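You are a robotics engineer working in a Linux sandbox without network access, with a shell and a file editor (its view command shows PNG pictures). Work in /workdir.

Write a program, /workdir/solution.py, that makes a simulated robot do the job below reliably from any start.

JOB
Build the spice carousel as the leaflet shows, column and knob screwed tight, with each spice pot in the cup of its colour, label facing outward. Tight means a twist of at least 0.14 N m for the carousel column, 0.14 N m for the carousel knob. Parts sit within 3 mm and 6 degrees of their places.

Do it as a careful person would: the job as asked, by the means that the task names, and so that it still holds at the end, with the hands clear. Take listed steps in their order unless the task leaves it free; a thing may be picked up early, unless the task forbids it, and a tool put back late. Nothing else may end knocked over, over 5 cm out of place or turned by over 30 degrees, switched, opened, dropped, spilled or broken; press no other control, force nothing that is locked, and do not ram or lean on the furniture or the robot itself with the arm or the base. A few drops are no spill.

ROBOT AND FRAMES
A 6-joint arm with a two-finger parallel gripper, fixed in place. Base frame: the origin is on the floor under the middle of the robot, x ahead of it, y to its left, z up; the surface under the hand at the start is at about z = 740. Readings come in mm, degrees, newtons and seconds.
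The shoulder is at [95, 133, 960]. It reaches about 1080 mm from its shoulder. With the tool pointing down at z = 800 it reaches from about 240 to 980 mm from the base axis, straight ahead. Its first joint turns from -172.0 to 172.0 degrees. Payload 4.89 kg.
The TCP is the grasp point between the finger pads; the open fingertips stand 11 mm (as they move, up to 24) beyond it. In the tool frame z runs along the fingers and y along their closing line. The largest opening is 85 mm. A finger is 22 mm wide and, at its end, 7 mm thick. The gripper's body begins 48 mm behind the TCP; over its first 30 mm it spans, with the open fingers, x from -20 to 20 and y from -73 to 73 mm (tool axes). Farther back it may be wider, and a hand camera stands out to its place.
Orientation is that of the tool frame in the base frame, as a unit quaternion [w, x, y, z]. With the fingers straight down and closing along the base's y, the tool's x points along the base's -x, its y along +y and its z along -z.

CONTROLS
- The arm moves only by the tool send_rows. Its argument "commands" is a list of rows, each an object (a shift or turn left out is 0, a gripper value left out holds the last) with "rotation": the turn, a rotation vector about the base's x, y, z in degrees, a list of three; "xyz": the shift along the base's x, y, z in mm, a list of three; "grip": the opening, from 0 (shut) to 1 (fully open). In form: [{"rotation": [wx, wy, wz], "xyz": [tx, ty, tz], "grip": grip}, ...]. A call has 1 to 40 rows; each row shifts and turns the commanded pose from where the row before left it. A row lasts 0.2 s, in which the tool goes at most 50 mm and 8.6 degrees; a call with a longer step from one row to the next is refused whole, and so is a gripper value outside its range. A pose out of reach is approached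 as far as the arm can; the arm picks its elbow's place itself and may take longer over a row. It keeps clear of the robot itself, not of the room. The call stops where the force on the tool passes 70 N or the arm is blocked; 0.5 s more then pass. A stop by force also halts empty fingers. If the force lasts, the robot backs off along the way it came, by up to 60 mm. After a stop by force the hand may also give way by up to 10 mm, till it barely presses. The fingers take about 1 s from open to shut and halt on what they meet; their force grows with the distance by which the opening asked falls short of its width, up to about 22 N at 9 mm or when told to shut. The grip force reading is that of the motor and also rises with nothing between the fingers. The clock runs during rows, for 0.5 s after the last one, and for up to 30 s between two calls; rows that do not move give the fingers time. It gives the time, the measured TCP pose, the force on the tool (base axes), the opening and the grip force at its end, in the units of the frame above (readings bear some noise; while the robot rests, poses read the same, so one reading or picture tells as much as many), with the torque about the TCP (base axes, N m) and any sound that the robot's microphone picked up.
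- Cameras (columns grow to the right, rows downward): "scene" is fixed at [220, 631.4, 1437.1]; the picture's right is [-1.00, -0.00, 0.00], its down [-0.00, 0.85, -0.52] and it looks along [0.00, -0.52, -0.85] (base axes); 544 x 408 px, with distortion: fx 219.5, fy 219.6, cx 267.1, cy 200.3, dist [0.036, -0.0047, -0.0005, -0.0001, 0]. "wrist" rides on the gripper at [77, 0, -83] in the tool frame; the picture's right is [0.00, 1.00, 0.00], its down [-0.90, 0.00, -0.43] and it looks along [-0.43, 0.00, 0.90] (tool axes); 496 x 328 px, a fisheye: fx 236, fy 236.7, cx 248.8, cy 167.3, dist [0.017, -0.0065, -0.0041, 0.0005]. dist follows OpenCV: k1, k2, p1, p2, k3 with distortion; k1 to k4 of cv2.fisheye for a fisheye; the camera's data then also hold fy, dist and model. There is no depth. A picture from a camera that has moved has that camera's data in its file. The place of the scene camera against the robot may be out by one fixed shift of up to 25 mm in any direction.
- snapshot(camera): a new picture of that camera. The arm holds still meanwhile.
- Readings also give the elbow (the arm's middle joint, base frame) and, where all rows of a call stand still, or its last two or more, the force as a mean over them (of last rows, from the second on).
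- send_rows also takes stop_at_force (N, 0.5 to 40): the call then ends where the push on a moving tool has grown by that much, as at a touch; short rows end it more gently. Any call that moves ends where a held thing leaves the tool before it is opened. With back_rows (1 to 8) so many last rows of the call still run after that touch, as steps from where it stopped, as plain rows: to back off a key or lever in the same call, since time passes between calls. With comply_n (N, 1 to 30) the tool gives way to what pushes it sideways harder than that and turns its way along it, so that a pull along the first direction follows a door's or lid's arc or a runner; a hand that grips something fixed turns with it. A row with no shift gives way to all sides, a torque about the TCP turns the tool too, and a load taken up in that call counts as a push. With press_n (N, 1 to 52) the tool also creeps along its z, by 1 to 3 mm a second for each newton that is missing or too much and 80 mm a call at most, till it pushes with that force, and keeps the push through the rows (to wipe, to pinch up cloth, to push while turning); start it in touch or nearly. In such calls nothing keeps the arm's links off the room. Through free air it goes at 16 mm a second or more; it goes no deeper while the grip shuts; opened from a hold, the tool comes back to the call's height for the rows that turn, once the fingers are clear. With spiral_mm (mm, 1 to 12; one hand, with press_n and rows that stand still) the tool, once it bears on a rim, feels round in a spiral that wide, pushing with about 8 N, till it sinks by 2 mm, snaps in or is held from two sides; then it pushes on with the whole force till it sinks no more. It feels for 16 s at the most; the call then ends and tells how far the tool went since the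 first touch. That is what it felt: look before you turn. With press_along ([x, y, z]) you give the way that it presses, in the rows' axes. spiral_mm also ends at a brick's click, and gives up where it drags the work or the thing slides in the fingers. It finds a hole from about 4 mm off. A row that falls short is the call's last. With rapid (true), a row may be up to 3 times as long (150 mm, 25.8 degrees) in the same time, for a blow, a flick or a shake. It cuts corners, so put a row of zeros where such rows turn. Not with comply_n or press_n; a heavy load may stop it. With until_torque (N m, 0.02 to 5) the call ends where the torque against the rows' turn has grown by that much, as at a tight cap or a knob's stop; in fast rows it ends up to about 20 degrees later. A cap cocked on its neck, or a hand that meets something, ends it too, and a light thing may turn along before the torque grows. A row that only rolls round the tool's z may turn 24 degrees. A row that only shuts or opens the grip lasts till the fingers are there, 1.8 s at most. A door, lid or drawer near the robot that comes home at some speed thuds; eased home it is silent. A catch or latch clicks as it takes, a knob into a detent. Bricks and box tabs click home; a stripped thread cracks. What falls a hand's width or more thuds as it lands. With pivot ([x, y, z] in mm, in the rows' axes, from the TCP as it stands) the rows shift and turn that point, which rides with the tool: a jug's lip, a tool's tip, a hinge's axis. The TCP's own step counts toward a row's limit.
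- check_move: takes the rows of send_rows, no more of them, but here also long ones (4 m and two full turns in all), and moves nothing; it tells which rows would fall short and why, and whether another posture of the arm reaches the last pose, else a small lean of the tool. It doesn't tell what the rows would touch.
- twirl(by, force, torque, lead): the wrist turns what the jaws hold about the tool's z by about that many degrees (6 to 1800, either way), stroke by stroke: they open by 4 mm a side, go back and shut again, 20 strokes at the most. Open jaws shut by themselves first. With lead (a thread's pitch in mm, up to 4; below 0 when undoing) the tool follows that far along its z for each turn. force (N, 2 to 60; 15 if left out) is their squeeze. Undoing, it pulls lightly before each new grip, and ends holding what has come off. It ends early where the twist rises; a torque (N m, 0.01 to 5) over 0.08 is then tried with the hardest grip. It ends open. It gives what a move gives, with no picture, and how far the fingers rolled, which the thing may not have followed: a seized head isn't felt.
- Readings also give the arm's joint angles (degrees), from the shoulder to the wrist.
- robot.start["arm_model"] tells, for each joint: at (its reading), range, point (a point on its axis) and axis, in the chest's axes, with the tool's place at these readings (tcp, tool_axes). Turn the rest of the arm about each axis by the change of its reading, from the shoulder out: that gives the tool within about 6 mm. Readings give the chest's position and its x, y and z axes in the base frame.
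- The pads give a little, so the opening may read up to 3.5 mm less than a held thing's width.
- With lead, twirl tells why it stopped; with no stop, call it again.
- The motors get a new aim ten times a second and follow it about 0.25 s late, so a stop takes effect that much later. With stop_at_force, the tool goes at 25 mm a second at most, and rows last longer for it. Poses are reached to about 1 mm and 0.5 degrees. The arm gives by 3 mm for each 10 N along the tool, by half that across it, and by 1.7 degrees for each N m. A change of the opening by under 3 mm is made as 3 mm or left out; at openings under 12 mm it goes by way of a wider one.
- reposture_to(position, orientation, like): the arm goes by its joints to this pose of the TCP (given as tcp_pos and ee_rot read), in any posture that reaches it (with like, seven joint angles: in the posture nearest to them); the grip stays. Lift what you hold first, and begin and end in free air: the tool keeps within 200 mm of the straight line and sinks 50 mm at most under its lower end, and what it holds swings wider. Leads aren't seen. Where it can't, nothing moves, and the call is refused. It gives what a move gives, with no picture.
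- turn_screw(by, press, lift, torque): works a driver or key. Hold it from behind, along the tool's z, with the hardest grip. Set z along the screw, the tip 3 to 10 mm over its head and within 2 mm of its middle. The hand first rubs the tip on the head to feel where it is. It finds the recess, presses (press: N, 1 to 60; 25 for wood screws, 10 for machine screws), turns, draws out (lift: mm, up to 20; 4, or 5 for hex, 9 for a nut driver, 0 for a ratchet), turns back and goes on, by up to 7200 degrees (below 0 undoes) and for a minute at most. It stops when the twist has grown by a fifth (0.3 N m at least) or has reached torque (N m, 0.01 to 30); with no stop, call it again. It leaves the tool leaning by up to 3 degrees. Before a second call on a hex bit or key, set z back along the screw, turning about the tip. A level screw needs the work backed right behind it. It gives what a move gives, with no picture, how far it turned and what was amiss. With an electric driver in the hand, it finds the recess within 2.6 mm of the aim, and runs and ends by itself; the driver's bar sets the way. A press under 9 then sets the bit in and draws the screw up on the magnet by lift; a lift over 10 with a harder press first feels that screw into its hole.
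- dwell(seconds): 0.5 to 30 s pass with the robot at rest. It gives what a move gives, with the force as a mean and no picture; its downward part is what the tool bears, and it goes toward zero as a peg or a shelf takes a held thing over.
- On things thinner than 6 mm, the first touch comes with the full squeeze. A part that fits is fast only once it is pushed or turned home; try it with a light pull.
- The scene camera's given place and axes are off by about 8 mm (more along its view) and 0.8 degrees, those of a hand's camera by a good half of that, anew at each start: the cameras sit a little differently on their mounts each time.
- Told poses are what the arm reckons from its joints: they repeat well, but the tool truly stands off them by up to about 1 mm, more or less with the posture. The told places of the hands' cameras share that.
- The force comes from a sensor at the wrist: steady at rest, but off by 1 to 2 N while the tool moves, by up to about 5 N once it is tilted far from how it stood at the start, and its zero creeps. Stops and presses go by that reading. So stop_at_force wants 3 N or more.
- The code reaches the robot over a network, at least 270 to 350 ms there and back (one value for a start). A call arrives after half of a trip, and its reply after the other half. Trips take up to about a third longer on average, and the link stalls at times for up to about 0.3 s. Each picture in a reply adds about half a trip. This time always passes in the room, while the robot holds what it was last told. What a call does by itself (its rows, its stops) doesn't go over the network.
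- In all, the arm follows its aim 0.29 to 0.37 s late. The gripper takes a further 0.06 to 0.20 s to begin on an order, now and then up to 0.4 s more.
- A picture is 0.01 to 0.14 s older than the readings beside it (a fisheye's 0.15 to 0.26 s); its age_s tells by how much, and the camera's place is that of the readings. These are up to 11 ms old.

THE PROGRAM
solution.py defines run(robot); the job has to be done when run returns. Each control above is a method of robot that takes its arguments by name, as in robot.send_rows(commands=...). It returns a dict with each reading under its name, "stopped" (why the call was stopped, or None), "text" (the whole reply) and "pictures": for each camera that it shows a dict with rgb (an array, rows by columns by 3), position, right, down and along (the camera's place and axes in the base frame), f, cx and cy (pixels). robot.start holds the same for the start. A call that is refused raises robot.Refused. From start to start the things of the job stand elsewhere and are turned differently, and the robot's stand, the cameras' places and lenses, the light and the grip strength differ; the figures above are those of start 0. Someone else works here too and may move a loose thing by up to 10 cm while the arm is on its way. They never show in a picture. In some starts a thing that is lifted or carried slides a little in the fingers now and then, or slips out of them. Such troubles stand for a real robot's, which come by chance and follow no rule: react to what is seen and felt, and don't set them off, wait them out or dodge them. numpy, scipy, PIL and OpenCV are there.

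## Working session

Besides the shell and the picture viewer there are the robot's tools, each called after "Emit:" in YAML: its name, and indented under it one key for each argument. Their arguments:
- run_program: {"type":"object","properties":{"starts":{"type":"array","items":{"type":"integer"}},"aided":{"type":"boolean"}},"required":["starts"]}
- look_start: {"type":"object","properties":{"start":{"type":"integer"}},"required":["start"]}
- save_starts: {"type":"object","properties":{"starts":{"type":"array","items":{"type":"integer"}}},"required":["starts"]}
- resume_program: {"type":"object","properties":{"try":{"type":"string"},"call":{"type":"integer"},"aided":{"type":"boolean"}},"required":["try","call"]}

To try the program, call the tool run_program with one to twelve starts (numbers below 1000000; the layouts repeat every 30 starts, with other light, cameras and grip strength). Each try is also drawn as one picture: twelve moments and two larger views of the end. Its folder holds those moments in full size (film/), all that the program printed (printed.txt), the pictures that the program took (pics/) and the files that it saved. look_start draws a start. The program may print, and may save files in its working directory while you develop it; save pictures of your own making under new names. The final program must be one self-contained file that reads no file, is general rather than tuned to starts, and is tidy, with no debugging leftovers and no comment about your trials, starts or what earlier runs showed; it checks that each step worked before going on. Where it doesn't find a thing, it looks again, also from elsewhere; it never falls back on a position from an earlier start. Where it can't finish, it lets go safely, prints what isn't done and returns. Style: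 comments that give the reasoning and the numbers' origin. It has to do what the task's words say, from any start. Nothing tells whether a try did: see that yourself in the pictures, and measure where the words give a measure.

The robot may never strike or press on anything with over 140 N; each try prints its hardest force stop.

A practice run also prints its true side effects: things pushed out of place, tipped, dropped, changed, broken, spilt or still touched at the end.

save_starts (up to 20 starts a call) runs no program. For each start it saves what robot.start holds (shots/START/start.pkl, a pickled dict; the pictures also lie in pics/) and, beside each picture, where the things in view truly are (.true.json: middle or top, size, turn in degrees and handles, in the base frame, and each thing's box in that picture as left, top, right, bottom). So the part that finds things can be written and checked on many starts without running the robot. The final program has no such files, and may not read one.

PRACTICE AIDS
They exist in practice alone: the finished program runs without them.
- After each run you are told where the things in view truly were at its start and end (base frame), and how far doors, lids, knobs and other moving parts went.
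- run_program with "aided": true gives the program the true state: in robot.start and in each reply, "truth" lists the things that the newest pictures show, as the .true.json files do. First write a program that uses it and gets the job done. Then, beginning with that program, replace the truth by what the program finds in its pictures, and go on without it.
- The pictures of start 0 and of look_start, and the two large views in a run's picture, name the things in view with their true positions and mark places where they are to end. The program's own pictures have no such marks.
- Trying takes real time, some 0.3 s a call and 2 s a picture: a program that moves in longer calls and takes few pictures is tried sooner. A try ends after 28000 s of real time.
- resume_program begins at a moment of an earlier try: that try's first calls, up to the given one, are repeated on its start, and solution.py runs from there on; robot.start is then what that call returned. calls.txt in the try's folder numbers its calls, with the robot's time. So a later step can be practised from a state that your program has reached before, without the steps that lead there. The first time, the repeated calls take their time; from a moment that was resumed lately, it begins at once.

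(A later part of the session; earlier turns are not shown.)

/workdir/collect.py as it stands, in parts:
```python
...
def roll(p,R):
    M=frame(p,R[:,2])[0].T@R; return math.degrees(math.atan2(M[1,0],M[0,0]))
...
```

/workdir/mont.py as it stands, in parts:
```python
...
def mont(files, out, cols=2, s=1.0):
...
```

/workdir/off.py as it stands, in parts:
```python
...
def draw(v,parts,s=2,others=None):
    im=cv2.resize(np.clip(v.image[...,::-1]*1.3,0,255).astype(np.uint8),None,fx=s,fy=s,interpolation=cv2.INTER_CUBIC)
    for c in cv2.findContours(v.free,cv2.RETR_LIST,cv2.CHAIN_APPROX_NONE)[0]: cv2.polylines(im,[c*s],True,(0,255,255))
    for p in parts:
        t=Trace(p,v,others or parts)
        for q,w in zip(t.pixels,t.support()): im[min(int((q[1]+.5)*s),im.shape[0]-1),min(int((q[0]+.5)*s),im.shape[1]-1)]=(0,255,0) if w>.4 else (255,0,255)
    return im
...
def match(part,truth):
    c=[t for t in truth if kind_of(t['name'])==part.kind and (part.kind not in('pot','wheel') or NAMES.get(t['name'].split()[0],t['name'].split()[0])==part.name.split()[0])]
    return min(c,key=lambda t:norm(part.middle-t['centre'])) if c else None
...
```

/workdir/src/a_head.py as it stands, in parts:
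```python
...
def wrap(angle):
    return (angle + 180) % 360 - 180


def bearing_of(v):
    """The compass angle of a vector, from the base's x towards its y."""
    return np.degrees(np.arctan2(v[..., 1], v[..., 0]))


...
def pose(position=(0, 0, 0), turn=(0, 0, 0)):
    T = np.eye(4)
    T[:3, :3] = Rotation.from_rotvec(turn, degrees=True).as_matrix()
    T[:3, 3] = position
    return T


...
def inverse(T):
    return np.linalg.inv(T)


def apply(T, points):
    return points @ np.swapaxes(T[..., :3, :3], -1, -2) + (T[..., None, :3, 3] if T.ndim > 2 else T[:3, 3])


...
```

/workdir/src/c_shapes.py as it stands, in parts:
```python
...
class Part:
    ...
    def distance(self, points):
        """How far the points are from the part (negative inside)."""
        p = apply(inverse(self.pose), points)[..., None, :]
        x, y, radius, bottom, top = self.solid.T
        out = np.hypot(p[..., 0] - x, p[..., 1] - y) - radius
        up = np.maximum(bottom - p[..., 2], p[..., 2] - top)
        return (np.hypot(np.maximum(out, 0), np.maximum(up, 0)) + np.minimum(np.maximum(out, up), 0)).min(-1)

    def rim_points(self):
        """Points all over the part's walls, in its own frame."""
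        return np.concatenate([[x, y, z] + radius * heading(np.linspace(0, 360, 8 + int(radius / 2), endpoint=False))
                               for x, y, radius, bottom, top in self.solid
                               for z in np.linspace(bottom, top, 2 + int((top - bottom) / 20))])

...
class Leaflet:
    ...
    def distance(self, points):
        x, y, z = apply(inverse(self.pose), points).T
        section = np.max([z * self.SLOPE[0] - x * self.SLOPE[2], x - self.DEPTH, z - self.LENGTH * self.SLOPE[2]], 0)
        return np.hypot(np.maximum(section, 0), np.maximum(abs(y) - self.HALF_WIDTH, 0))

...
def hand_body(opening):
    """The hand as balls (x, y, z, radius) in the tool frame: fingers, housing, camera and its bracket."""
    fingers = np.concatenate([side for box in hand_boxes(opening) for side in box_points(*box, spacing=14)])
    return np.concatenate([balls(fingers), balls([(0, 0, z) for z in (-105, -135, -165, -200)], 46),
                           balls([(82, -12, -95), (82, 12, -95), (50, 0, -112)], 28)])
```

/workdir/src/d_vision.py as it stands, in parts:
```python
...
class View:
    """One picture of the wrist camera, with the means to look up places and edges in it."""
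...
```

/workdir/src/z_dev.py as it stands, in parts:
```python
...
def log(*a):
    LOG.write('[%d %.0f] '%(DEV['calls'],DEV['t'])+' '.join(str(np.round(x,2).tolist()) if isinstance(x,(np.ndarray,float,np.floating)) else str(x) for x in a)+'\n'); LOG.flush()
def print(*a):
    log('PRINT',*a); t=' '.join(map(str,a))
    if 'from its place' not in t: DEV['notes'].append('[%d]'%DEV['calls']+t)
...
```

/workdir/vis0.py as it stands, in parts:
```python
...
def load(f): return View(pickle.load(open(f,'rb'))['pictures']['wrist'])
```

```bash
cd /workdir; cat > lg.sh <<'E'
#!/bin/bash
# lg.sh run start from to
awk -v a=$3 -v b=$4 '{n=substr($1,2)+0} n>=a&&n<=b' runs/$1_start$2/log.txt | sed -e "s/; the commanded pose.*measured one//; s/; the commanded pose now.*got//; s/\['mean force[^]]*\]'\]//; s/'mean force[^]]*\]', //; s/the force on the tool changed by as much as was asked/TOUCH/; s/ cpu [0-9.]*//; s/send_rows/rows/; s/stopped in row/@/; s/\.0\b//g; s/'press_along': \[0, 0, -1\]//; s/  */ /g" | grep -v " snap " | cut -c1-${5:-215}
E
chmod +x lg.sh; ./lg.sh 016 48 110 132; echo; ./lg.sh 016 48 196 208
```

```text
[110 401] rows 37 [365.4, 714.2, 895.7] F [-0.4, -0.6, -0.8] Tz 0.02 w 57.5 
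[111 401] measure green pot -> True true [367, 715, 777] yaw 45 tilt 0 | est-true [-1.5, 0.4, -0.9] dyaw -0.4 tilt 0 
[112 403] rows 4 [365.3, 715, 842.4] F [-0.8, -0.2, -0.7] Tz 0.02 w 57.5 
[113 406] rows 11 {'stop_at_force': 5} [365.7, 715.5, 805.5] F [-0.3, 0.8, -0.9] Tz 0.03 w 57.5 
[114 408] rows 2 [365.7, 715.5, 805.8] F [-0.2, 0.5, -0.8] Tz 0.03 w 43.7 
[115 411] rows 8 [365.6, 715.2, 895.8] F [-0.2, 0.1, -2.1] Tz 0 w 43.7 
[116 416] rows 19 [440.5, 412.4, 865.3] F [-0.4, -0.3, -0.9] Tz 0.01 w 43.7 
[117 416] measure_load green pot -> [0.61, 0.64] true [441, 412, 836] yaw -13 tilt 0 | est-true [-1.1, 0.7, -0.5] dyaw 0.2 tilt 0.2 
[117 416] track_carousel -> True true [456, 477, 779] yaw 166 tilt 2 | est-true [-0.9, 0.5, -1.7] dyaw 0.2 tilt 2
[118 418] rows 2 [440, 413.1, 856.8] F [-0.5, -0.1, -1.6] Tz 0.03 w 43.7 
[119 422] rows 16 {'stop_at_force': 4} [440.5, 413.5, 832.3] F [0.2, 0.1, -0.1] Tz 0.02 w 43.7 @ 15: TOUCH 
[119 422] lower_onto green pot -> False true [441, 413, 804] yaw -14 tilt 0 | est-true [-1.1, -0.3, 31.5] dyaw 1.2 tilt 0.2 
[120 424] rows 5 [439.8, 412.7, 867.1] F [-0.1, -0.7, -1.8] Tz 0 w 43.7 
[121 425] rows 2 [439.7, 412.7, 865.8] F [-0.2, -0.3, -1.4] Tz 0 w 43.7 
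[122 426] rows 2 [439.7, 412.7, 865.8] F [-0.6, -0.5, -1.6] Tz 0 w 43.7 
[123 426] measure_load green pot -> [0.65, 0.71] true [440, 412, 837] yaw -14 tilt 0 | est-true [-2.1, -1.6, -0.4] dyaw -0.1 tilt 4.1 
[123 426] track_carousel -> True true [456, 477, 779] yaw 166 tilt 2 | est-true [-1.2, 0.5, -1.7] dyaw 0.1 tilt 1.9
[124 428] rows 2 [439.3, 413.7, 857.4] F [-0.4, 0.1, -1.3] Tz 0.02 w 43.7 
[125 430] rows 16 {'stop_at_force': 4} [439.6, 413.8, 847.6] F [0.1, -0.3, -1.1] Tz 0.02 w 43.7 @ 8: TOUCH 
[126 440] rows 5 {'press_n': 8, 'spiral_mm': 3, } [438.7, 410.7, 830.8] F [-0.2, -0.6, 0.1] Tz 0.03 w 43.7 @ 5: it sank and bears again, or is held from two sides ['the tool went since the first touch: [-1.1, -2.8, 
[126 440] lower_onto green pot -> False true [440, 412, 802] yaw -14 tilt 3 | est-true [-2.1, -1.6, 34.6] dyaw -0.1 tilt 4.1 
[127 442] rows 5 [438.6, 410.9, 866] F [-0.4, 0.2, -1.7] Tz 0 w 43.7 
[128 444] rows 2 [440.5, 414.2, 865.6] F [-0.3, -0.2, -1.8] Tz 0.01 w 43.7 
[129 444] measure_load green pot -> [0.44, 0.72] true [441, 415, 837] yaw -14 tilt 3 | est-true [0.1, 2.3, -2.7] dyaw 1.2 tilt 2.4 
[129 444] track_carousel -> True true [456, 478, 778] yaw 166 tilt 0 | est-true [-0.7, -0.3, -0.7] dyaw -0.5 tilt 0.5
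[130 446] rows 2 [439.2, 412, 856.9] F [-0.8, -0.2, -1.5] Tz 0.03 w 43.7 
[131 450] rows 16 {'stop_at_force': 4} [439, 412.7, 831.8] F [0.2, -0.6, 1.5] Tz 0.03 w 43.7 @ 16: TOUCH 
[131 450] lower_onto green pot -> False true [440, 413, 803] yaw -16 tilt 1 | est-true [1.1, 4.3, 31.3] dyaw 3.2 tilt 2.4 
[132 452] rows 5 [438.8, 412.4, 865.1] F [-0.1, -0.4, -2.3] Tz 0.01 w 43.7 
[132 452] PRINT green pot: the green pot does not go home.

[196 587] rows 35 [520.8, 459.8, 866.1] F [-0.7, -0.6, -1.2] Tz 0.03 w 44.1 
[197 588] rows 2 [520.8, 460.7, 866.1] F [-0.5, -0.2, -1.5] Tz 0.02 w 44.1 
[198 588] measure_load blue pot -> [0.64, 0.72] true [521, 461, 836] yaw 76 tilt 1 | est-true [2.8, -1, 3.2] dyaw 149.1 tilt 9.8 
[198 588] track_carousel -> True true [457, 477, 778] yaw 166 tilt 0 | est-true [-1, -0.1, -0.7] dyaw 0.3 tilt 0.4
[199 596] rows 28 [526.9, 462.9, 860.2] F [0.4, -0.2, -1.3] Tz 0.03 w 44.1 
[200 596] measure_load blue pot -> [0.77, 0.76] true [523, 462, 830] yaw -73 tilt 10 | est-true [-3.4, -1.2, 4.5] dyaw 149.6 tilt 0.2 
[200 596] track_carousel -> True true [457, 477, 778] yaw 166 tilt 0 | est-true [-1.2, -0.2, -0.7] dyaw 0.3 tilt 0.2
[201 598] rows 2 [527, 463.2, 850.6] F [0.4, -0.6, -1.4] Tz 0.03 w 44.1 
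[202 601] rows 16 {'stop_at_force': 4} [527.8, 463.1, 834.6] F [0.1, -0.7, 0.2] Tz 0.03 w 44.1 @ 12: TOUCH 
[203 618] rows 5 {'press_n': 8, 'spiral_mm': 3, } [527.2, 463.7, 832.6] F [-0.8, -1.3, 6.5] Tz 0.03 w 44.1 ['the tool went since the first touch: [-0.5, 0.8, -1.5]']
[204 635] rows 5 {'press_n': 8, 'spiral_mm': 4, } [526.6, 460.3, 832] F [0, 3.5, 7.4] Tz -0.1 w 44.1 ['the tool went since the first touch: [-0.7, -3.7, -0.6]']
[204 635] lower_onto blue pot -> False true [523, 460, 803] yaw -76 tilt 5 | est-true [-3.4, 0.8, 31.5] dyaw 152.6 tilt 0.2 
[205 637] MOVED curry pot [393, 494, 807] -104 -> [392, 498, 804] -107 tilt 0
[205 637] MOVED pepper pot [441, 412, 804] -16 -> [436, 414, 804] -19 tilt 0
[205 637] rows 4 [525.3, 458.5, 856.5] F [0, -0.6, -2.2] Tz 0 w 44.1 
[206 638] rows 2 [527.1, 460.2, 858.9] F [0.4, -0.6, -1.8] Tz 0.01 w 44.1 
[207 640] rows 2 [527.1, 462.9, 859.9] F [-0.1, -0.9, -1.9] Tz 0.01 w 44.1 
[208 640] measure_load blue pot -> [0.7, 0.76] true [523, 462, 830] yaw -73 tilt 5 | est-true [-3.5, -0.9, 4.5] dyaw 6 tilt 0 
[208 640] track_carousel -> True true [456, 477, 778] yaw 162 tilt 0 | est-true [-1, 0.5, -0.7] dyaw 0.1 tilt 0.6
[208 640] PRINT blue pot: the blue pot does not go home.
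```

```bash
cd /workdir; cat mont.py; cat >> off.py <<'E'

def unplain(o):
    if isinstance(o,dict):
        if '__' in o:
            x=object.__new__(globals()[o['__']]); x.__dict__.update({k:unplain(v) for k,v in o.items() if k!='__'}); return x
        return {k:unplain(v) for k,v in o.items()}
    if isinstance(o,list): return [unplain(v) for v in o]
    return o
def snap(run,start,call):
    f=glob.glob('/workdir/runs/%03d_start%d/snap_*_%d.pkl'%(run,start,call))[0]
    return snapf(f)
def snapf(f):
    r=pickle.load(open(f,'rb')); st=unplain(r['state']); cam=object.__new__(Camera); cam.error,cam.told=st['error'],st['told']
    v=View(r['pictures']['wrist'],cam,r['tcp_pos'],r['width']); v.truth=r.get('truth'); v.r=r; sc=st['scene']
    sc.built=[sc.parts[p.name] for p in sc.built]
    v.scene=sc; v.load=sc.parts[st['load'].name] if st['load'] else None; v.grip=st['grip']
    return v
E
cat > t.py <<'E'
from off import *
ims=[]
for s,c in ((48,117),(48,198),(47,114),(49,176)):
    try: v=snap(16,s,c)
    except IndexError: print(s,c,[f.split('_')[-1][:-4] for f in sorted(glob.glob('runs/016_start%d/snap*'%s))]); continue
    v.load.pose=v.tool@inverse(v.grip)
    im=draw(v,[v.load],s=3); ims.append(im[250:850,400:1100])
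cv2.imwrite('o.png',np.vstack([np.hstack(ims[:2])]+([np.hstack(ims[2:4])] if len(ims)>3 else [])))
E
python3 t.py
```

```text
import sys, cv2, numpy as np
def mont(files, out, cols=2, s=1.0):
    ims=[cv2.imread(f) if isinstance(f,str) else f for f in files]
    ims=[cv2.resize(i,None,fx=s,fy=s,interpolation=cv2.INTER_CUBIC) for i in ims]
    h=max(i.shape[0] for i in ims); w=max(i.shape[1] for i in ims)
    rows=(len(ims)+cols-1)//cols
    M=np.zeros((rows*h,cols*w,3),np.uint8)
    for k,i in enumerate(ims):
        M[k//cols*h:k//cols*h+i.shape[0], k%cols*w:k%cols*w+i.shape[1]]=i
    cv2.imwrite(out,M)
if __name__=='__main__':
    mont(sys.argv[4:],sys.argv[1],int(sys.argv[2]),float(sys.argv[3]))
47 114 ['3', '5', '7', '10', '12', '15', '17', '19', '21', '23', '25', '27', '29', '31', '33', '39', '41', '43', '49', '54', '56', '62', '67', '69', '75', '87', '89', '95', '100', '103', '109', '111', '113', '120', '122', '129', '134', '137', '143', '148', '153', '155', '157', '159', '161', '167', '172', '174', '180', '185', '187', '194', '196', '198', '200', '202', '208', '210', '212', '214', '216', '222', '224', '226', '228', '230', '234']
49 176 ['3', '5', '7', '10', '12', '14', '16', '18', '20', '22', '24', '26', '28', '30', '32', '38', '40', '42', '48', '53', '55', '61', '66', '68', '74', '89', '91', '97', '103', '105', '111', '116', '119', '126', '128', '133', '135', '141', '146', '148', '154', '159', '161', '167', '172', '174', '180', '187', '194', '201', '207', '209', '211', '213', '215', '222', '224', '244', '246', '248', '250', '252', '254', '256', '258', '260', '262', '266', '268', '270', '272', '274', '276', '278', '280', '282', '284', '286']
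```

View /workdir/o.png

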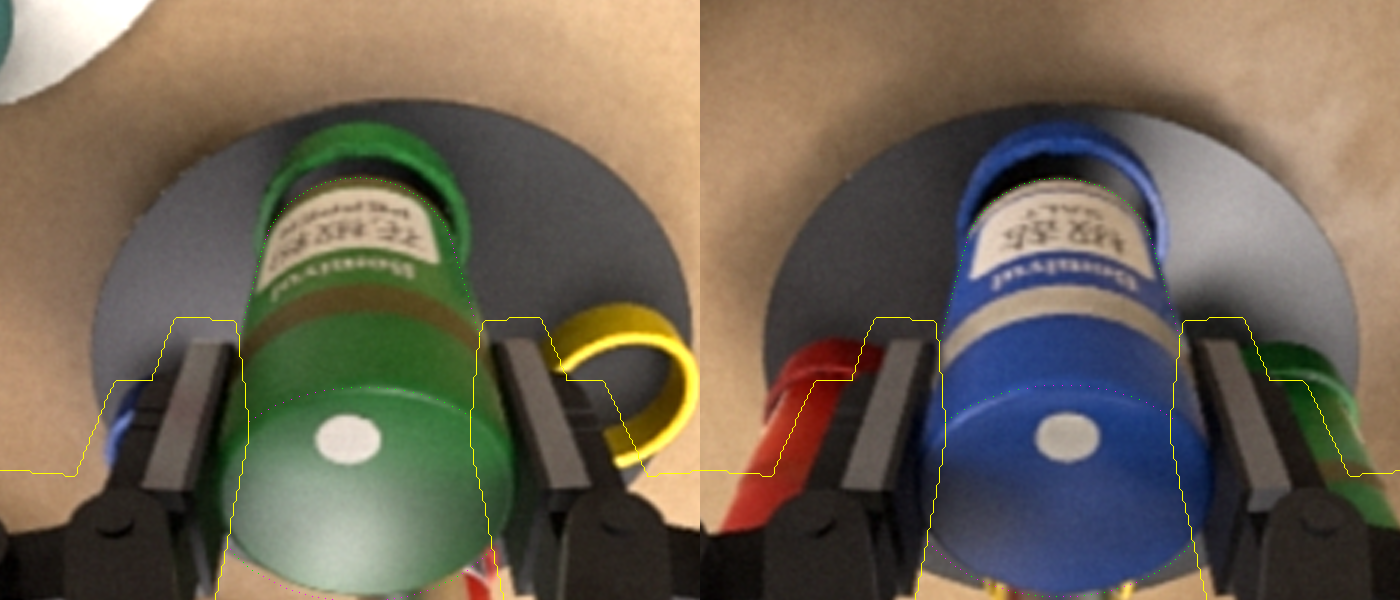

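```bash
cd /workdir; cat > t.py <<'E'
from off import *
for s in range(40,52):
    last=None; out=[]
    for f in sorted(glob.glob('runs/016_start%d/snap*'%s)):
        r=pickle.load(open(f,'rb'))
        ld=r['state']['load']
        if ld and last!=ld['name']:
            v=snapf(f); p=v.load; p.pose=v.tool@inverse(v.grip); t=match(p,v.truth)
            if t:
                d=(np.array(t['centre'])-p.middle)@v.tool[:3,:3]
                out.append('%s@%s %s t%s'%(p.name.replace(' ','')[:7],f.split('_')[-1][:-4],np.round(d).astype(int).tolist(),t['tilt'])+(' y%.0f'%wrap(t['yaw']-90-bearing_of(p.pose[:3,0])) if p.kind=='pot' else ''))
        last=ld and ld['name']
    print(s,'; '.join(out).replace(', ',','))
E
python3 t.py
```

```text
40 firstbe@47 [0,0,0] t0; blackwh@60 [0,-1,0] t0; column@73 [1,-1,0] t0
41 firstbe@48 [0,0,0] t0; blackwh@61 [0,0,1] t0; column@74 [1,0,1] t0
42 firstbe@47 [-1,0,0] t0; blackwh@60 [0,0,1] t0; column@73 [0,0,0] t1
43 firstbe@48 [-1,0,0] t0; blackwh@61 [0,0,0] t0; column@74 [0,0,0] t0
44 firstbe@48 [0,1,1] t0; blackwh@61 [1,0,0] t0; column@74 [1,1,0] t0; redpot@97 [1,0,-1] t0 y1; greenpo@111 [-1,0,-1] t0 y0; yellowp@144 [-1,1,-1] t0 y1; bluepot@165 [0,0,-1] t0 y1; secondb@178 [0,0,0] t0; whitewh@192 [0,0,0] t0; knob@205 [0,0,0] t0; orangep@225 [1,0,-1] t0 y0; orangep@245 [0,0,-1] t0 y-0; orangep@265 [0,0,0] t0 y-0; orangep@286 [1,0,0] t0 y-0
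45 firstbe@48 [-1,-1,0] t0; blackwh@61 [-1,-1,-1] t1; column@74 [0,0,-1] t1
46 firstbe@48 [0,0,-1] t0; blackwh@61 [0,1,0] t0; column@74 [0,1,0] t0
47 firstbe@49 [0,1,0] t0; blackwh@62 [0,0,-1] t0; column@75 [1,0,0] t0; redpot@95 [0,0,-1] t0 y1; greenpo@109 [1,-1,-1] t0 y-3; yellowp@129 [0,0,0] t0 y-0; bluepot@143 [2,0,-1] t0 y-2; secondb@167 [0,0,0] t0; whitewh@180 [0,1,-1] t0
48 firstbe@51 [-1,0,-1] t0; blackwh@64 [0,1,-1] t0; column@77 [0,-1,0] t1; redpot@104 [0,1,0] t0 y2; greenpo@117 [0,-1,0] t0 y1; greenpo@154 [0,0,0] t0 y0; yellowp@184 [0,0,-1] t0 y2; bluepot@198 [1,0,-1] t1 y-0; bluepot@230 [0,0,-1] t0 y-1; secondb@243 [0,0,0] t0; whitewh@257 [-1,0,2] t0; knob@270 [0,0,-1] t0; orangep@289 [0,1,-1] t0 y3; orangep@310 [0,1,-1] t0 y0; orangep@333 [1,0,-2] t0 y1; orangep@355 [0,0,-1] t0 y-0
49 firstbe@48 [0,0,1] t0; blackwh@61 [1,0,0] t0; column@74 [1,0,0] t0; redpot@97 [1,0,0] t0 y0; greenpo@111 [0,0,0] t0 y-0; yellowp@126 [0,0,0] t0 y-4; bluepot@141 [0,0,0] t0 y1; secondb@154 [0,0,1] t0; whitewh@167 [0,0,0] t0; knob@180 [1,1,0] t0; knob@222 [0,0,1] t0
50 firstbe@63 [0,0,0] t0; blackwh@76 [0,0,0] t0; column@89 [0,0,-1] t0; redpot@107 [0,-1,0] t0 y1; greenpo@122 [0,0,2] t0 y-1; yellowp@137 [1,0,0] t0 y-2; yellowp@164 [0,0,0] t0 y-3; yellowp@188 [0,0,0] t0 y-3; yellowp@218 [-1,0,0] t0 y-3
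51 firstbe@49 [0,0,1] t0; blackwh@62 [0,0,0] t0; column@75 [1,-1,0] t1; redpot@92 [0,0,0] t0 y0; greenpo@105 [0,0,0] t0 y1; yellowp@120 [0,0,0] t0 y1; yellowp@141 [0,0,0] t0 y2; bluepot@157 [0,1,0] t0 y3; bluepot@190 [0,0,0] t0 y-1; secondb@204 [0,0,0] t0; whitewh@217 [0,0,0] t0; knob@230 [0,0,0] t0; orangep@257 [0,0,0] t0 y-0; orangep@279 [0,0,0] t0 y2; orangep@300 [0,-1,0] t0 y3; orangep@322 [0,0,1] t0 y2
```

```bash
cd /workdir; ./lg.sh 016 47 101 120 200; echo; ./lg.sh 016 47 186 204 170;  echo; ./lg.sh 016 49 173 199 190
```

```text
[101 364] rows 29 [421.5, 684.6, 897] F [0.2, 0.2, -0.2] Tz 0 w 57.7 
[102 365] rows 2 [421.6, 684.6, 897] F [0.4, 0.1, -0.3] Tz -0.01 w 57.7 
[103 365] measure green pot -> True true [422, 684, 777] yaw 119 tilt 0 | est-true [-0.6, -0.5, -0.8] dyaw 3.1 tilt 0 
[104 367] rows 4 [421.3, 684.2, 844.2] F [-0.2, 0, -0.4] Tz 0 w 57.7 
[105 371] rows 11 {'stop_at_force': 5} [421.4, 683.7, 806.2] F [0.2, 0.5, -0.3] Tz -0.01 w 57.7 
[106 373] rows 2 [421.4, 683.7, 806.5] F [-0.1, 0.1, -0.3] Tz -0.01 w 43.7 
[107 375] rows 8 [421.1, 683.7, 897] F [-0.4, 0.4, -1.6] Tz -0.01 w 43.7 
[108 379] rows 14 [627.2, 452.3, 866.5] F [-0.2, 0.1, -1.4] Tz -0.01 w 43.7 
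[109 379] measure_load green pot -> [0.68, 0.79] true [628, 453, 837] yaw 97 tilt 0 | est-true [3.9, -0.6, 3.8] dyaw 130 tilt 10 
[109 379] track_carousel -> True true [562, 442, 779] yaw -80 tilt 2 | est-true [0, -0.1, -1.6] dyaw 0.1 tilt 1.8
[110 386] rows 24 [632.7, 460.4, 861] F [-0.7, 0.6, -1] Tz 0.02 w 43.7 
[111 386] measure_load green pot -> [0.77, 0.77] true [629, 456, 832] yaw -31 tilt 10 | est-true [-1.7, -3, 4.7] dyaw -123.6 tilt 0.2 
[111 386] track_carousel -> True true [562, 442, 779] yaw -80 tilt 2 | est-true [0.3, -0.4, -1.6] dyaw -0 tilt 2
[112 391] rows 17 [632.9, 445.7, 860.5] F [-0.7, 0.3, -1.7] Tz -0.02 w 43.7 
[113 391] measure_load green pot -> [0.8, 0.81] true [629, 451, 831] yaw -136 tilt 10 | est-true [-1.8, 2, 5.1] dyaw -124 tilt 0.2 
[113 391] track_carousel -> True true [562, 442, 779] yaw -80 tilt 2 | est-true [-0.2, -0.5, -1.6] dyaw -0 tilt 1.8
[114 393] rows 2 [631.9, 445.9, 851.8] F [-0.4, 0.2, -0.9] Tz 0 w 43.7 
[115 397] MOVED chilli pot [496, 430, 802] -78 -> [498, 428, 807] -76 tilt 2
[115 397] rows 16 {'stop_at_force': 4} [632.7, 446.2, 834.2] F [0, 0.2, 0.9] Tz -0.01 w 43.7 @ 12: TOUCH 
[116 414] MOVED chilli pot [498, 428, 807] -76 -> [498, 433, 807] -82 tilt 2
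[116 414] rows 5 {'press_n': 8, 'spiral_mm': 3, } [630.2, 445.8, 831.4] F [0.6, 1.1, 4.6] Tz -0.04 w 43.7 ['the tool went since the first touch: [-2.5, -0.3, -2.3]']
[116 414] lower_onto green pot -> True true [628, 449, 803] yaw -136 tilt 1 | est-true [-0.8, 4, 33.1] dyaw -124 tilt 0.2 
[117 417] rows 2 [630.2, 445.6, 831.9] F [-1.3, 0.7, -0.5] Tz -0.02 w 57.7 
[118 419] rows 6 [639, 433, 916.4] F [-0.7, 0.2, -1] Tz -0.01 w 57.7 
[119 420] rows 2 [639.6, 433.8, 919.6] F [-0.7, 0.5, -1.1] Tz -0.01 w 57.7 
[120 420] track_carousel -> True true [561, 442, 778] yaw -83 tilt 0 | est-true [0.3, -0.7, -0.6] dyaw -0.1 tilt 0.8
[120 420] placing_error green pot -> [1.26, 129.15] true [627, 449, 804] yaw -136 tilt 0 | est-true [-0.3, 0.1, -0.9] dyaw 2.1 tilt 1.1 
[120 420] PRINT green pot: 1.3 mm from its place, label +129.2 degrees
[120 420] mount green pot -> true [627, 449, 804] yaw -136 tilt 0 | est-true [-0.3, 0.1, -0.9] dyaw 2.1 tilt 1.1 

[186 581] rows 9 [453.3, 284.6, 857.2] F [0.2, 0.4, -0.4] Tz 0 w 46.3 
[187 581] measure knob -> True true [454, 285, 758] yaw 130 tilt 0 | est-true [0.3, 0, -0.6] dyaw -40 tilt 0 
[188 584] MOVED carousel knob [454, 285, 758] 130 -> [509, 327, 758] 130 tilt 0
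[188 584] rows 3 [453.7, 284.8, 807.5] F [0, -0.5, -1.1] Tz 0.01 w 46.3 
[189 587] rows 11 {'stop_at_force': 5} [454, 285, 768.2] F [-0.5, 0.4, -1.2] Tz 0.01 w 46.3 
[190 589] rows 2 [454, 285, 768.3] F [-0.1, 0.5, -1.2] Tz 0.01 w 0 
[190 589] PRINT knob: the jaws read 0 mm, which is not the knob.
[191 591] rows 2 [454, 285, 768.3] F [-0.3, 0.4, -1.2] Tz 0.01 w 46.8 
[192 594] rows 8 [453.5, 285.2, 898.9] F [-0.2, 0, -1.9] Tz 0 w 46.8 
[193 596] rows 6 [405, 334.9, 1009] F [-0.3, -0.3, -1.5] Tz -0.01 w 85.3 
[195 599] rows 7 [503.5, 234.6, 1008.9] F [-0.9, 0.6, -1.2] Tz 0 w 85.3 
[196 599] find_again knob -> True true [509, 327, 758] yaw 130 tilt 0 | est-true [0.9, -0.6, -0.6] dyaw -40 tilt 0 
[197 602] rows 8 [561.4, 441.6, 1039.3] F [-0.3, 0, -2] Tz 0.01 w 85.3 
[198 602] track_carousel -> True true [562, 442, 889] yaw -83 tilt 0 | est-true [-0, -0.4, -1.6] dyaw -0.2 tilt 0.4
[199 604] rows 2 [562.3, 442.2, 1041.6] F [-0.8, 0.2, -1.9] Tz -0.01 w 85.3 
[200 604] track_carousel -> True true [562, 442, 889] yaw -83 tilt 0 | est-true [0.1, -0.4, -1.6] dyaw -0.3 tilt 0.6
[200 604] recover knob -> true [509, 327, 758] yaw 130 tilt 0 | est-true [0.9, -0.6, -0.6] dyaw -40 tilt 0 
[201 609] rows 8 [492.9, 311.8, 855.3] F [0.3, 0.1, -1.4] Tz -0.01 w 46.3 
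[202 609] measure knob -> True true [509, 327, 758] yaw 130 tilt 0 | est-true [0.9, -0.3, -0.6] dyaw -40 tilt 0 
[203 611] rows 4 [500.6, 318.8, 805.8] F [-0.4, -0.5, -1.9] Tz 0.01 w 46.3 
[204 614] rows 11 {'stop_at_force': 5} [504.3, 321.6, 781.2] F [-0.6, -0.8, -2.3] Tz -0.01 w 46.3 @ 9: TOUCH 
[204 614] PRINT knob: the fingers met something on their way to the knob.

[173 565] rows 13 [434.4, 516.3, 856] F [-0.3, 0.8, -1.3] Tz 0 w 45.9 
[174 565] measure knob -> True true [453, 505, 758] yaw 6 tilt 0 | est-true [0.8, 0.1, 0] dyaw 84 tilt 0 
[175 568] rows 4 [443.6, 510.7, 807.7] F [0.3, 0.7, -1.1] Tz -0.02 w 45.9 
[176 571] rows 12 {'stop_at_force': 5} [450.5, 506.4, 767.8] F [-0.2, 0.8, -1.1] Tz -0.01 w 45.9 
[177 573] rows 2 [450.2, 506.4, 767.8] F [-0.3, 0.5, -1] Tz 0 w 29.4 
[178 576] rows 8 [434.6, 516.4, 856.3] F [0, 0.5, -1.8] Tz -0.02 w 29.4 
[179 580] rows 14 [488.4, 369.7, 959.9] F [-0.3, 0.5, -1.3] Tz -0.02 w 29.4 
[180 580] measure_load knob -> [0.44, 0.49] true [491, 371, 950] yaw 50 tilt 0 | est-true [1.4, -0.5, -0.3] dyaw 83.7 tilt 0.2 
[180 580] track_carousel -> True true [492, 371, 889] yaw -89 tilt 0 | est-true [-0, 0.1, -1] dyaw -0.3 tilt 1.4
[181 582] rows 2 [487.8, 370.4, 951] F [-0.3, 0.2, -1] Tz 0 w 29.4 
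[182 584] rows 13 {'stop_at_force': 4} [488.4, 370.2, 940.5] F [0.3, -0.4, -0.2] Tz 0 w 29.4 @ 8: TOUCH 
[183 589] rows 5 {'press_n': 8, 'spiral_mm': 3, } [488.5, 370.2, 940.5] F [-1.2, -1.7, -0.5] Tz 0.01 w 29.1 @ 5: it sank and bears again, or is held from two sides ['the tool went since the 
[184 596] rows 5 {'press_n': 8, 'spiral_mm': 4, } [488.4, 370, 940.5] F [0.4, 1.8, -1.5] Tz -0.03 w 28.8 @ 5: it sank and bears again, or is held from two sides ['the tool went since the fir
[184 596] lower_onto knob -> False true [491, 371, 931] yaw 50 tilt 0 | est-true [1.4, -0.5, 18.7] dyaw 83.7 tilt 0.2 
[185 598] rows 3 [488.9, 369, 959.8] F [-0.2, 0.6, -1.5] Tz -0.02 w 28.8 
[186 599] rows 2 [488.2, 369.9, 960.4] F [-0.2, 0.1, -1.4] Tz -0.02 w 28.8 
[187 599] measure_load knob -> [0.46, 0.51] true [491, 371, 951] yaw 50 tilt 0 | est-true [1.7, 0.1, -1.2] dyaw 83.7 tilt 0.2 
[187 599] track_carousel -> True true [490, 371, 889] yaw -89 tilt 0 | est-true [0.4, 0.1, -1] dyaw -0.2 tilt 1.3
[188 601] rows 2 [484.8, 369.2, 951.7] F [-0.4, 0.3, -1] Tz -0.02 w 28.8 
[189 604] rows 13 {'stop_at_force': 4} [486, 369.2, 943.8] F [1.9, 1.2, -0.6] Tz 0 w 28.8 @ 7: TOUCH 
[190 609] rows 5 {'press_n': 8, 'spiral_mm': 3, } [487, 369.6, 940.3] F [1.7, 1.3, -0.2] Tz -0.03 w 28.8 @ 5: it sank and bears again, or is held from two sides ['the tool went since the fir
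[191 615] rows 5 {'press_n': 8, 'spiral_mm': 4, } [487, 369.5, 940.2] F [0.2, 1.2, 0.9] Tz -0.02 w 28.8 @ 5: it sank and bears again, or is held from two sides ['the tool went since the firs
[191 615] lower_onto knob -> False true [490, 371, 931] yaw 50 tilt 0 | est-true [2.7, 0.1, 18.8] dyaw 83.7 tilt 0.2 
[192 617] rows 3 [487, 369.1, 960.9] F [-0.2, -0.2, -1.6] Tz -0.01 w 28.8 
[193 618] rows 2 [485.7, 369.2, 960.3] F [0.1, 0.1, -1.4] Tz 0 w 28.8 
[194 618] measure_load knob -> [0.5, 0.51] true [489, 370, 951] yaw 50 tilt 0 | est-true [1.8, 0.9, -1.6] dyaw 83.9 tilt 0.1 
[194 618] track_carousel -> True true [490, 371, 889] yaw -89 tilt 0 | est-true [-0.2, -0.4, -1] dyaw -0.1 tilt 1.2
[195 621] rows 2 [485, 368.7, 952.2] F [-0.1, -0.1, -0.9] Tz 0.01 w 28.8 
[196 623] rows 13 {'stop_at_force': 4} [485, 369.1, 944.3] F [0.3, -0.1, -0.5] Tz 0.01 w 28.8 @ 7: TOUCH 
[197 630] rows 5 {'press_n': 8, 'spiral_mm': 3, } [486.7, 369.8, 940.3] F [0.6, -2, -0.1] Tz 0.01 w 28.8 @ 5: it sank and bears again, or is held from two sides ['the tool went since the fir
[198 636] rows 5 {'press_n': 8, 'spiral_mm': 4, } [486.7, 369.4, 940.2] F [1.4, 4, -1.8] Tz -0.03 w 28.8 @ 5: it sank and bears again, or is held from two sides ['the tool went since the fir
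[198 636] lower_onto knob -> False true [490, 370, 931] yaw 49 tilt 0 | est-true [0.8, 0.9, 18.4] dyaw 84.9 tilt 0.1 
[199 637] rows 4 [486.5, 368.6, 961] F [-0.4, 0, -1.6] Tz -0.02 w 28.8 
[199 637] PRINT knob: the knob does not go home.
```

```bash
cd /workdir; grep -h twirl runs/016_start{44,48,51}/log.txt | sed -e "s/{'by.*25} //; s/'mean force[^]]*\]', //; s/the twist at the wrist rose to the torque asked for/TQ/" | awk '$4=="" || 1' | grep -E " 9[34][0-9]\.[0-9]\]" | cut -c1-150; ./lg.sh 016 44 203 224 150 | grep -v twirl; cat > t.py <<'E'
from off import *
v=snap(16,47,202); sc=v.scene
T=v.tool.copy(); T[:3,3]=[504.3,321.6,781.2]
print(np.round(T,2))
b=hand_body(46.3)
for p in sc.built:
    P=apply(inverse(T),apply(p.pose,p.rim_points()))
    d=p.distance(apply(T,b[:,:3]))-b[:,3]
    print(p.name,d.min().round(1),b[d.argmin()].round())
w=sc.parts['white wheel']
P=apply(inverse(T),apply(w.pose,w.rim_points())); o=np.argsort(np.hypot(P[:,0],P[:,1]))[:8]; print(P[o].round())
E
python3 t.py
```

```text
[210 736]    twirl 0 [527.3, 335.9, 937.4] F [0.1, 0.1, -0.2] Tz 0.01 w 44.5  ['fingers rolled: 1060.0', 'strokes: 7']
[211 800]    twirl 0 [527.4, 335.7, 935.6] F [0.7, -0.4, 0.1] Tz -0.01 w 44.5  ['fingers rolled: 900.0', 'strokes: 6']
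[212 845]    twirl 0 [527.3, 335.7, 935.4] F [-0.1, 0.0, 0.2] Tz 0.0 w 44.5 TQ ['fingers rolled: 199.0', 'strokes: 5']
[274 874]    twirl 0 [454.7, 475.5, 937.1] F [-0.5, 0.9, -1.0] Tz -0.01 w 45.1  ['fingers rolled: 1070.0', 'strokes: 7']
[275 938]    twirl 0 [454.8, 475.4, 936.0] F [-0.5, 0.4, -0.9] Tz 0.01 w 44.3  ['fingers rolled: 900.0', 'strokes: 6']
[276 964]    twirl 0 [454.4, 475.5, 936.5] F [-0.6, 0.3, -1.5] Tz 0.0 w 44.1 TQ ['fingers rolled: 131.0', 'strokes: 3']
[236 794]    twirl 0 [455.4, 476.2, 938.0] F [-0.1, -0.2, -1.5] Tz 0.02 w 44.3  ['fingers rolled: 1060.0', 'strokes: 7']
[237 860]    twirl 0 [455.3, 476.6, 936.5] F [-0.7, 0.4, -1.3] Tz 0.01 w 44.3  ['fingers rolled: 900.0', 'strokes: 6']
[238 896]    twirl 0 [454.8, 476.1, 936.0] F [-0.1, -0.6, -1.7] Tz 0.0 w 43.5 TQ ['fingers rolled: 181.0', 'strokes: 4']
[241 912]    twirl 0 [454.7, 476.3, 936.1] F [-0.4, -1.2, -1.8] Tz 0.04 w 44.8 TQ ['fingers rolled: 0.0', 'strokes: 2']
[244 929]    twirl 0 [454.7, 476.5, 936.3] F [-0.7, -0.2, -1.1] Tz 0.03 w 44.3 TQ ['fingers rolled: 5.0', 'strokes: 2']
[203 644] rows 7 [355.4, 605.4, 858.2] F [0.5, -0.2, -0.3] Tz -0.01 w 29.6 
[204 648] rows 16 [526.2, 335.9, 961.5] F [0, 0, -0.5] Tz 0 w 29.6 
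[205 648] measure_load knob -> [0.55, 0.63] true [526, 336, 951] yaw 175 tilt 0 | est-true [1.8, 1.2, -3] dyaw -123.3 tilt 0.6 
[205 648] track_carousel -> True true [526, 336, 889] yaw -83 tilt 0 | est-true [0.5, -0.1, -1.3] dyaw 0.3 tilt 1.4
[206 650] rows 2 [524.4, 334.5, 954.8] F [0.4, 0, -0.3] Tz 0 w 29.6 
[207 652] rows 13 {'stop_at_force': 4} [524.2, 334.6, 945.9] F [0.4, -0.1, 1.1] Tz 0.01 w 29.6 @ 7: TOUCH 
[208 663] rows 5 {'press_n': 8, 'spiral_mm': 3, } [527.3, 335.4, 941.2] F [-1.4, -0.6, -0.2] Tz 0 w 29.6 @ 5: it sank and bears again, or is held from
[209 669] rows 5 {'press_n': 8, 'spiral_mm': 4, } [527.1, 335.1, 941.1] F [1.3, 1.6, -0.4] Tz -0.02 w 29.6 @ 5: it sank and bears again, or is held fr
[209 669] lower_onto knob -> True true [527, 336, 931] yaw 175 tilt 0 | est-true [0.8, 1.2, 17] dyaw -123.3 tilt 0.6 
[213 847] rows 2 [527.3, 335.7, 935.5] F [0, -0.1, 0] Tz 0 w 29.6 
[214 853] rows 15 {'until_torque': 0.28} [527.3, 335.7, 935.4] F [0.2, 0, -0.1] Tz -0.2 w 29.6 @ 15: the torque grew by the amount asked 
[214 853] screw_tight knob -> 0.2 true [527, 336, 923] yaw 175 tilt 0 | est-true [0.8, 1.2, 25] dyaw -123.3 tilt 0.6 
[215 855] rows 2 [527.3, 335.7, 935.4] F [0.6, 0.2, 0.2] Tz 0 w 46.2 
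[216 857] rows 6 [527.1, 335.5, 1025.4] F [0.2, 0, 0.1] Tz -0.01 w 46.2 
[217 857] track_carousel -> True true [526, 336, 889] yaw -83 tilt 0 | est-true [0.9, -0.6, -1.3] dyaw -0 tilt 0.4
[217 857] placing_error knob -> [0.85, 0] true [527, 336, 923] yaw 175 tilt 0 | est-true [-0.2, -0.6, -1.3] dyaw -123.3 tilt 0 
[217 857] PRINT knob: 0.8 mm from its place, tight at 0.20 N m
[217 857] mount knob -> true [527, 336, 923] yaw 175 tilt 0 | est-true [-0.2, -0.6, -1.3] dyaw -123.3 tilt 0 
[218 862] rows 13 [632.3, -65.8, 896] F [0.3, 0.3, 0.2] Tz 0 w 57.5 
[219 862] measure orange pot -> True true [633, -65, 777] yaw -146 tilt 0 | est-true [0.1, -0.3, -0.5] dyaw -0.2 tilt 0 
[220 864] rows 4 [632.7, -66.1, 843.3] F [-0.1, 0.3, 0.2] Tz 0.02 w 57.5 
[221 867] rows 11 {'stop_at_force': 5} [632.8, -65.8, 806.6] F [0.7, 0, 0.6] Tz 0.02 w 57.5 
[222 870] rows 2 [632.8, -65.8, 806.7] F [0.2, 0.1, 0.4] Tz 0.01 w 43.5 
[223 872] rows 8 [632.3, -65.6, 896.4] F [0.5, -0.1, -0.6] Tz -0.02 w 43.5 
[223 872] PRINT orange pot: no clear route.
[224 878] rows 16 [847.3, 156.1, 831.3] F [0.3, 0, -0.3] Tz 0.01 w 43.5 
[[-7.500e-01 -6.400e-01  1.600e-01  5.043e+02]
 [-6.300e-01  7.700e-01  1.300e-01  3.216e+02]
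 [-2.000e-01 -0.000e+00 -9.800e-01  7.812e+02]
 [ 0.000e+00  0.000e+00  0.000e+00  1.000e+00]]
base 32.7 [-11.  31.  22.   0.]
first bearing 91.2 [-11.  31.  22.   0.]
black wheel 12.4 [-11.  31.  22.   0.]
column 95.4 [   0.    0. -105.   46.]
red pot 39.0 [-19.  66. -38.   0.]
green pot 137.6 [   0.    0. -105.   46.]
yellow pot 49.8 [   0.    0. -105.   46.]
blue pot 131.1 [-19.  66. -38.   0.]
second bearing 89.7 [   0.    0. -105.   46.]
white wheel 11.0 [   0.    0. -105.   46.]
[[-51.  14. -82.]
 [-48.  25. -82.]
 [-52.  14. -86.]
 [-48.  25. -86.]
 [-56.   5. -81.]
 [-45.  35. -83.]
 [-57.   5. -85.]
 [-46.  35. -87.]]
```

```bash
cd /workdir; ls runs/016_start47/film | head -20; python3 -c "
import cv2,glob
f=sorted(glob.glob('runs/016_start47/film/*'))
for x in f[-3:]: print(x,cv2.imread(x).shape)"
```

```text
00_0s.png
01_34s.png
02_56s.png
03_94s.png
04_113s.png
05_147s.png
06_179s.png
07_338s.png
08_397s.png
09_492s.png
10_581s.png
11_662s.png
runs/016_start47/film/09_492s.png (400, 640, 3)
runs/016_start47/film/10_581s.png (400, 640, 3)
runs/016_start47/film/11_662s.png (400, 640, 3)
```

```bash
cd /workdir; python3 -c "
import cv2
a=cv2.imread('runs/016_start47/film.png'); print(a.shape)
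h=a.shape[0]
cv2.imwrite('o.png',a[int(h*0.6):])"
```

```text
(1000, 1280, 3)
```

View /workdir/o.png

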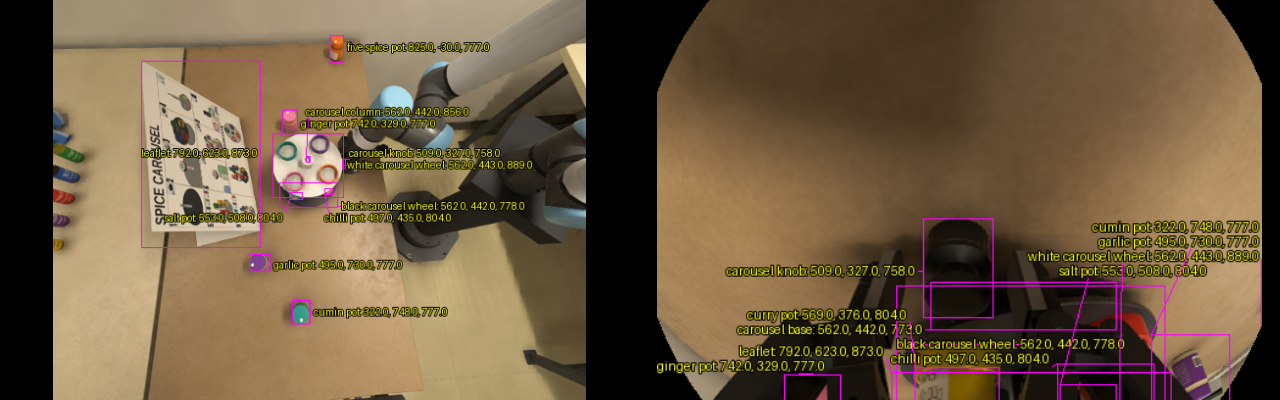

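```bash
cd /workdir; cat > solution.py <<'E'
import numpy as np, pickle
from scipy.spatial.transform import Rotation as R
def run(robot):
    robot.send_rows(commands=[{'xyz':[-20,45,20]}]*8)
    z=np.array([1.,0,0]); dn=np.array([0,.853,-.522]); al=np.cross(z,dn)
    for k,x in enumerate((dn,al,-dn)):
        M=np.column_stack([x,np.cross(z,x),z]); q=np.roll(R.from_matrix(M).as_quat(),1)
        try:
            r=robot.reposture_to(position=[330,490,1205],orientation=q.tolist())
        except robot.Refused as e: print(e); continue
        s=robot.snapshot(camera='scene'); pickle.dump((r['tcp_pos'],r['ee_rot'],s['pictures']['scene']),open('h%d.pkl'%k,'wb'))
E
```

```text
(no output)
```

Emit:
run_program:
  starts: [40]
  aided: true

```text
start 40: the program crashed; ended at 0 s after 1 calls; force stops 0; side effects: none; picture: runs/017_start40/film.png
truly, at the start (base frame, mm): carousel base middle [416.0, 476.0, 773.0], turned -45.0 degrees; thrust bearing middle [273.0, 634.0, 744.0], turned 102.0 degrees; black carousel wheel middle [148.0, 514.0, 755.0], turned -61.0 degrees; chilli pot middle [171.0, 762.0, 777.0], turned 106.0 degrees; curry pot middle [676.0, 299.0, 777.0], turned -38.0 degrees; pepper pot middle [-34.0, 647.0, 777.0], turned 6.0 degrees; salt pot middle [808.0, 226.0, 777.0], turned 161.0 degrees; thrust bearing middle [651.0, 380.0, 744.0], turned 134.0 degrees; white carousel wheel middle [460.0, 228.0, 755.0], turned -28.0 degrees; five spice pot middle [550.0, 87.0, 777.0], turned 146.0 degrees; garlic pot middle [48.0, 772.0, 777.0], turned 67.0 degrees; cumin pot middle [90.0, 690.0, 777.0], turned -43.0 degrees; ginger pot middle [714.0, 90.0, 777.0], turned -133.0 degrees; carousel column middle [586.0, 421.0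, 801.0], turned -47.0 degrees; carousel knob middle [315.0, 748.0, 758.0], turned -36.0 degrees
truly, at the end (base frame, mm): carousel base middle [416.0, 476.0, 773.0], turned -45.0 degrees; thrust bearing middle [273.0, 634.0, 744.0], turned 102.0 degrees; black carousel wheel middle [148.0, 514.0, 755.0], turned -61.0 degrees; chilli pot middle [171.0, 762.0, 777.0], turned 106.0 degrees; curry pot middle [676.0, 299.0, 777.0], turned -38.0 degrees; pepper pot middle [-34.0, 647.0, 777.0], turned 6.0 degrees; salt pot middle [808.0, 226.0, 777.0], turned 161.0 degrees; thrust bearing middle [651.0, 380.0, 744.0], turned 134.0 degrees; white carousel wheel middle [460.0, 228.0, 755.0], turned -28.0 degrees; five spice pot middle [550.0, 87.0, 777.0], turned 146.0 degrees; garlic pot middle [48.0, 772.0, 777.0], turned 67.0 degrees; cumin pot middle [90.0, 690.0, 777.0], turned -43.0 degrees; ginger pot middle [714.0, 90.0, 777.0], turned -133.0 degrees; carousel column middle [586.0, 421.0, 801.0], turned -47.0 degrees; carousel knob middle [315.0, 748.0, 758.0], turned -36.0 degrees
Traceback (most recent call last):
  File "solution.py", line 4, in run
    robot.send_rows(commands=[{'xyz':[-20,45,20]}]*8)
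    ~~~~~~~~~~~~~~~^^^^^^^^^^^^^^^^^^^^^^^^^^^^^^^^^^
Refused: row 1 steps farther than a row can; nothing moved
```

```bash
cd /workdir; sed -i 's/\[-20,45,20\]}\]\*8/[-16,36,16]}]*10/' solution.py
```

```text
(no output)
```

Emit:
run_program:
  starts: [40]
  aided: true

```text
start 40: the program ran to its end; ended at 16 s after 6 calls; force stops 0; side effects: none; picture: runs/018_start40/film.png
truly, at the start (base frame, mm): carousel base middle [416.0, 476.0, 773.0], turned -45.0 degrees; thrust bearing middle [273.0, 634.0, 744.0], turned 102.0 degrees; black carousel wheel middle [148.0, 514.0, 755.0], turned -61.0 degrees; chilli pot middle [171.0, 762.0, 777.0], turned 106.0 degrees; curry pot middle [676.0, 299.0, 777.0], turned -38.0 degrees; pepper pot middle [-34.0, 647.0, 777.0], turned 6.0 degrees; salt pot middle [808.0, 226.0, 777.0], turned 161.0 degrees; thrust bearing middle [651.0, 380.0, 744.0], turned 134.0 degrees; white carousel wheel middle [460.0, 228.0, 755.0], turned -28.0 degrees; five spice pot middle [550.0, 87.0, 777.0], turned 146.0 degrees; garlic pot middle [48.0, 772.0, 777.0], turned 67.0 degrees; cumin pot middle [90.0, 690.0, 777.0], turned -43.0 degrees; ginger pot middle [714.0, 90.0, 777.0], turned -133.0 degrees; carousel column middle [586.0, 421.0, 801.0], turned -47.0 degrees; carousel knob middle [315.0, 748.0, 758.0], turned -36.0 degrees
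truly, at the end (base frame, mm): carousel base middle [416.0, 476.0, 773.0], turned -45.0 degrees; thrust bearing middle [273.0, 634.0, 744.0], turned 102.0 degrees; black carousel wheel middle [148.0, 514.0, 755.0], turned -61.0 degrees; chilli pot middle [171.0, 762.0, 777.0], turned 106.0 degrees; curry pot middle [676.0, 299.0, 777.0], turned -38.0 degrees; pepper pot middle [-34.0, 647.0, 777.0], turned 6.0 degrees; salt pot middle [808.0, 226.0, 777.0], turned 161.0 degrees; thrust bearing middle [651.0, 380.0, 744.0], turned 134.0 degrees; white carousel wheel middle [460.0, 228.0, 755.0], turned -28.0 degrees; five spice pot middle [550.0, 87.0, 777.0], turned 146.0 degrees; garlic pot middle [48.0, 772.0, 777.0], turned 67.0 degrees; cumin pot middle [90.0, 690.0, 777.0], turned -43.0 degrees; ginger pot middle [714.0, 90.0, 777.0], turned -133.0 degrees; carousel column middle [586.0, 421.0, 801.0], turned -47.0 degrees; carousel knob middle [315.0, 748.0, 758.0], turned -36.0 degrees
it found no way there; nothing moved
```

```bash
cd /workdir; cat > t.py <<'E'
from off import *
ims=[]
for f in sorted(glob.glob('runs/018_start40/h*.pkl')):
    p,q,pic=pickle.load(open(f,'rb')); T=pose(p); T[:3,:3]=Rotation.from_quat(np.roll(q,-1)).as_matrix()
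    A=np.array([pic[k] for k in('right','down','along')]); K=np.array([[pic['f'],0,pic['cx']],[0,pic['fy'],pic['cy']],[0,0,1]])
    # rectify onto the plane through the tool axis that faces the camera
    e=apply(inverse(T),np.array(pic['position'])); ax=0 if abs(e[1])>abs(e[0]) else 1
    zz,uu=np.meshgrid(np.arange(-300,40,.4),np.arange(-130,130,.4)); P=np.zeros(zz.shape+(3,)); P[...,2]=zz; P[...,ax]=uu
    px=cv2.projectPoints(((apply(T,P.reshape(-1,3))-pic['position'])@A.T),np.zeros(3),np.zeros(3),K,np.array(pic['dist']))[0].reshape(zz.shape+(2,)).astype(np.float32)
    im=cv2.remap(np.ascontiguousarray(pic['rgb'][...,::-1]),px,None,cv2.INTER_CUBIC); im=(255*(im/255.)**.6).astype(np.uint8)
    for z in range(-300,40,50): cv2.line(im,(int((z+300)/.4),0),(int((z+300)/.4),649),(0,255,255),1); cv2.putText(im,str(z),(int((z+300)/.4)+2,12),0,.45,(0,0,255))
    for u in range(-100,130,50): cv2.line(im,(0,int((u+130)/.4)),(849,int((u+130)/.4)),(0,255,255),1); cv2.putText(im,'xy'[ax]+str(u),(2,int((u+130)/.4)-2),0,.45,(0,0,255))
    print(f,e.round()); ims.append(im)
mont(ims,'o.png',2,.9)
E
python3 t.py
```

```text
runs/018_start40/h0.pkl [ 103.  141. -273.]
runs/018_start40/h2.pkl [-101. -142. -274.]
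```

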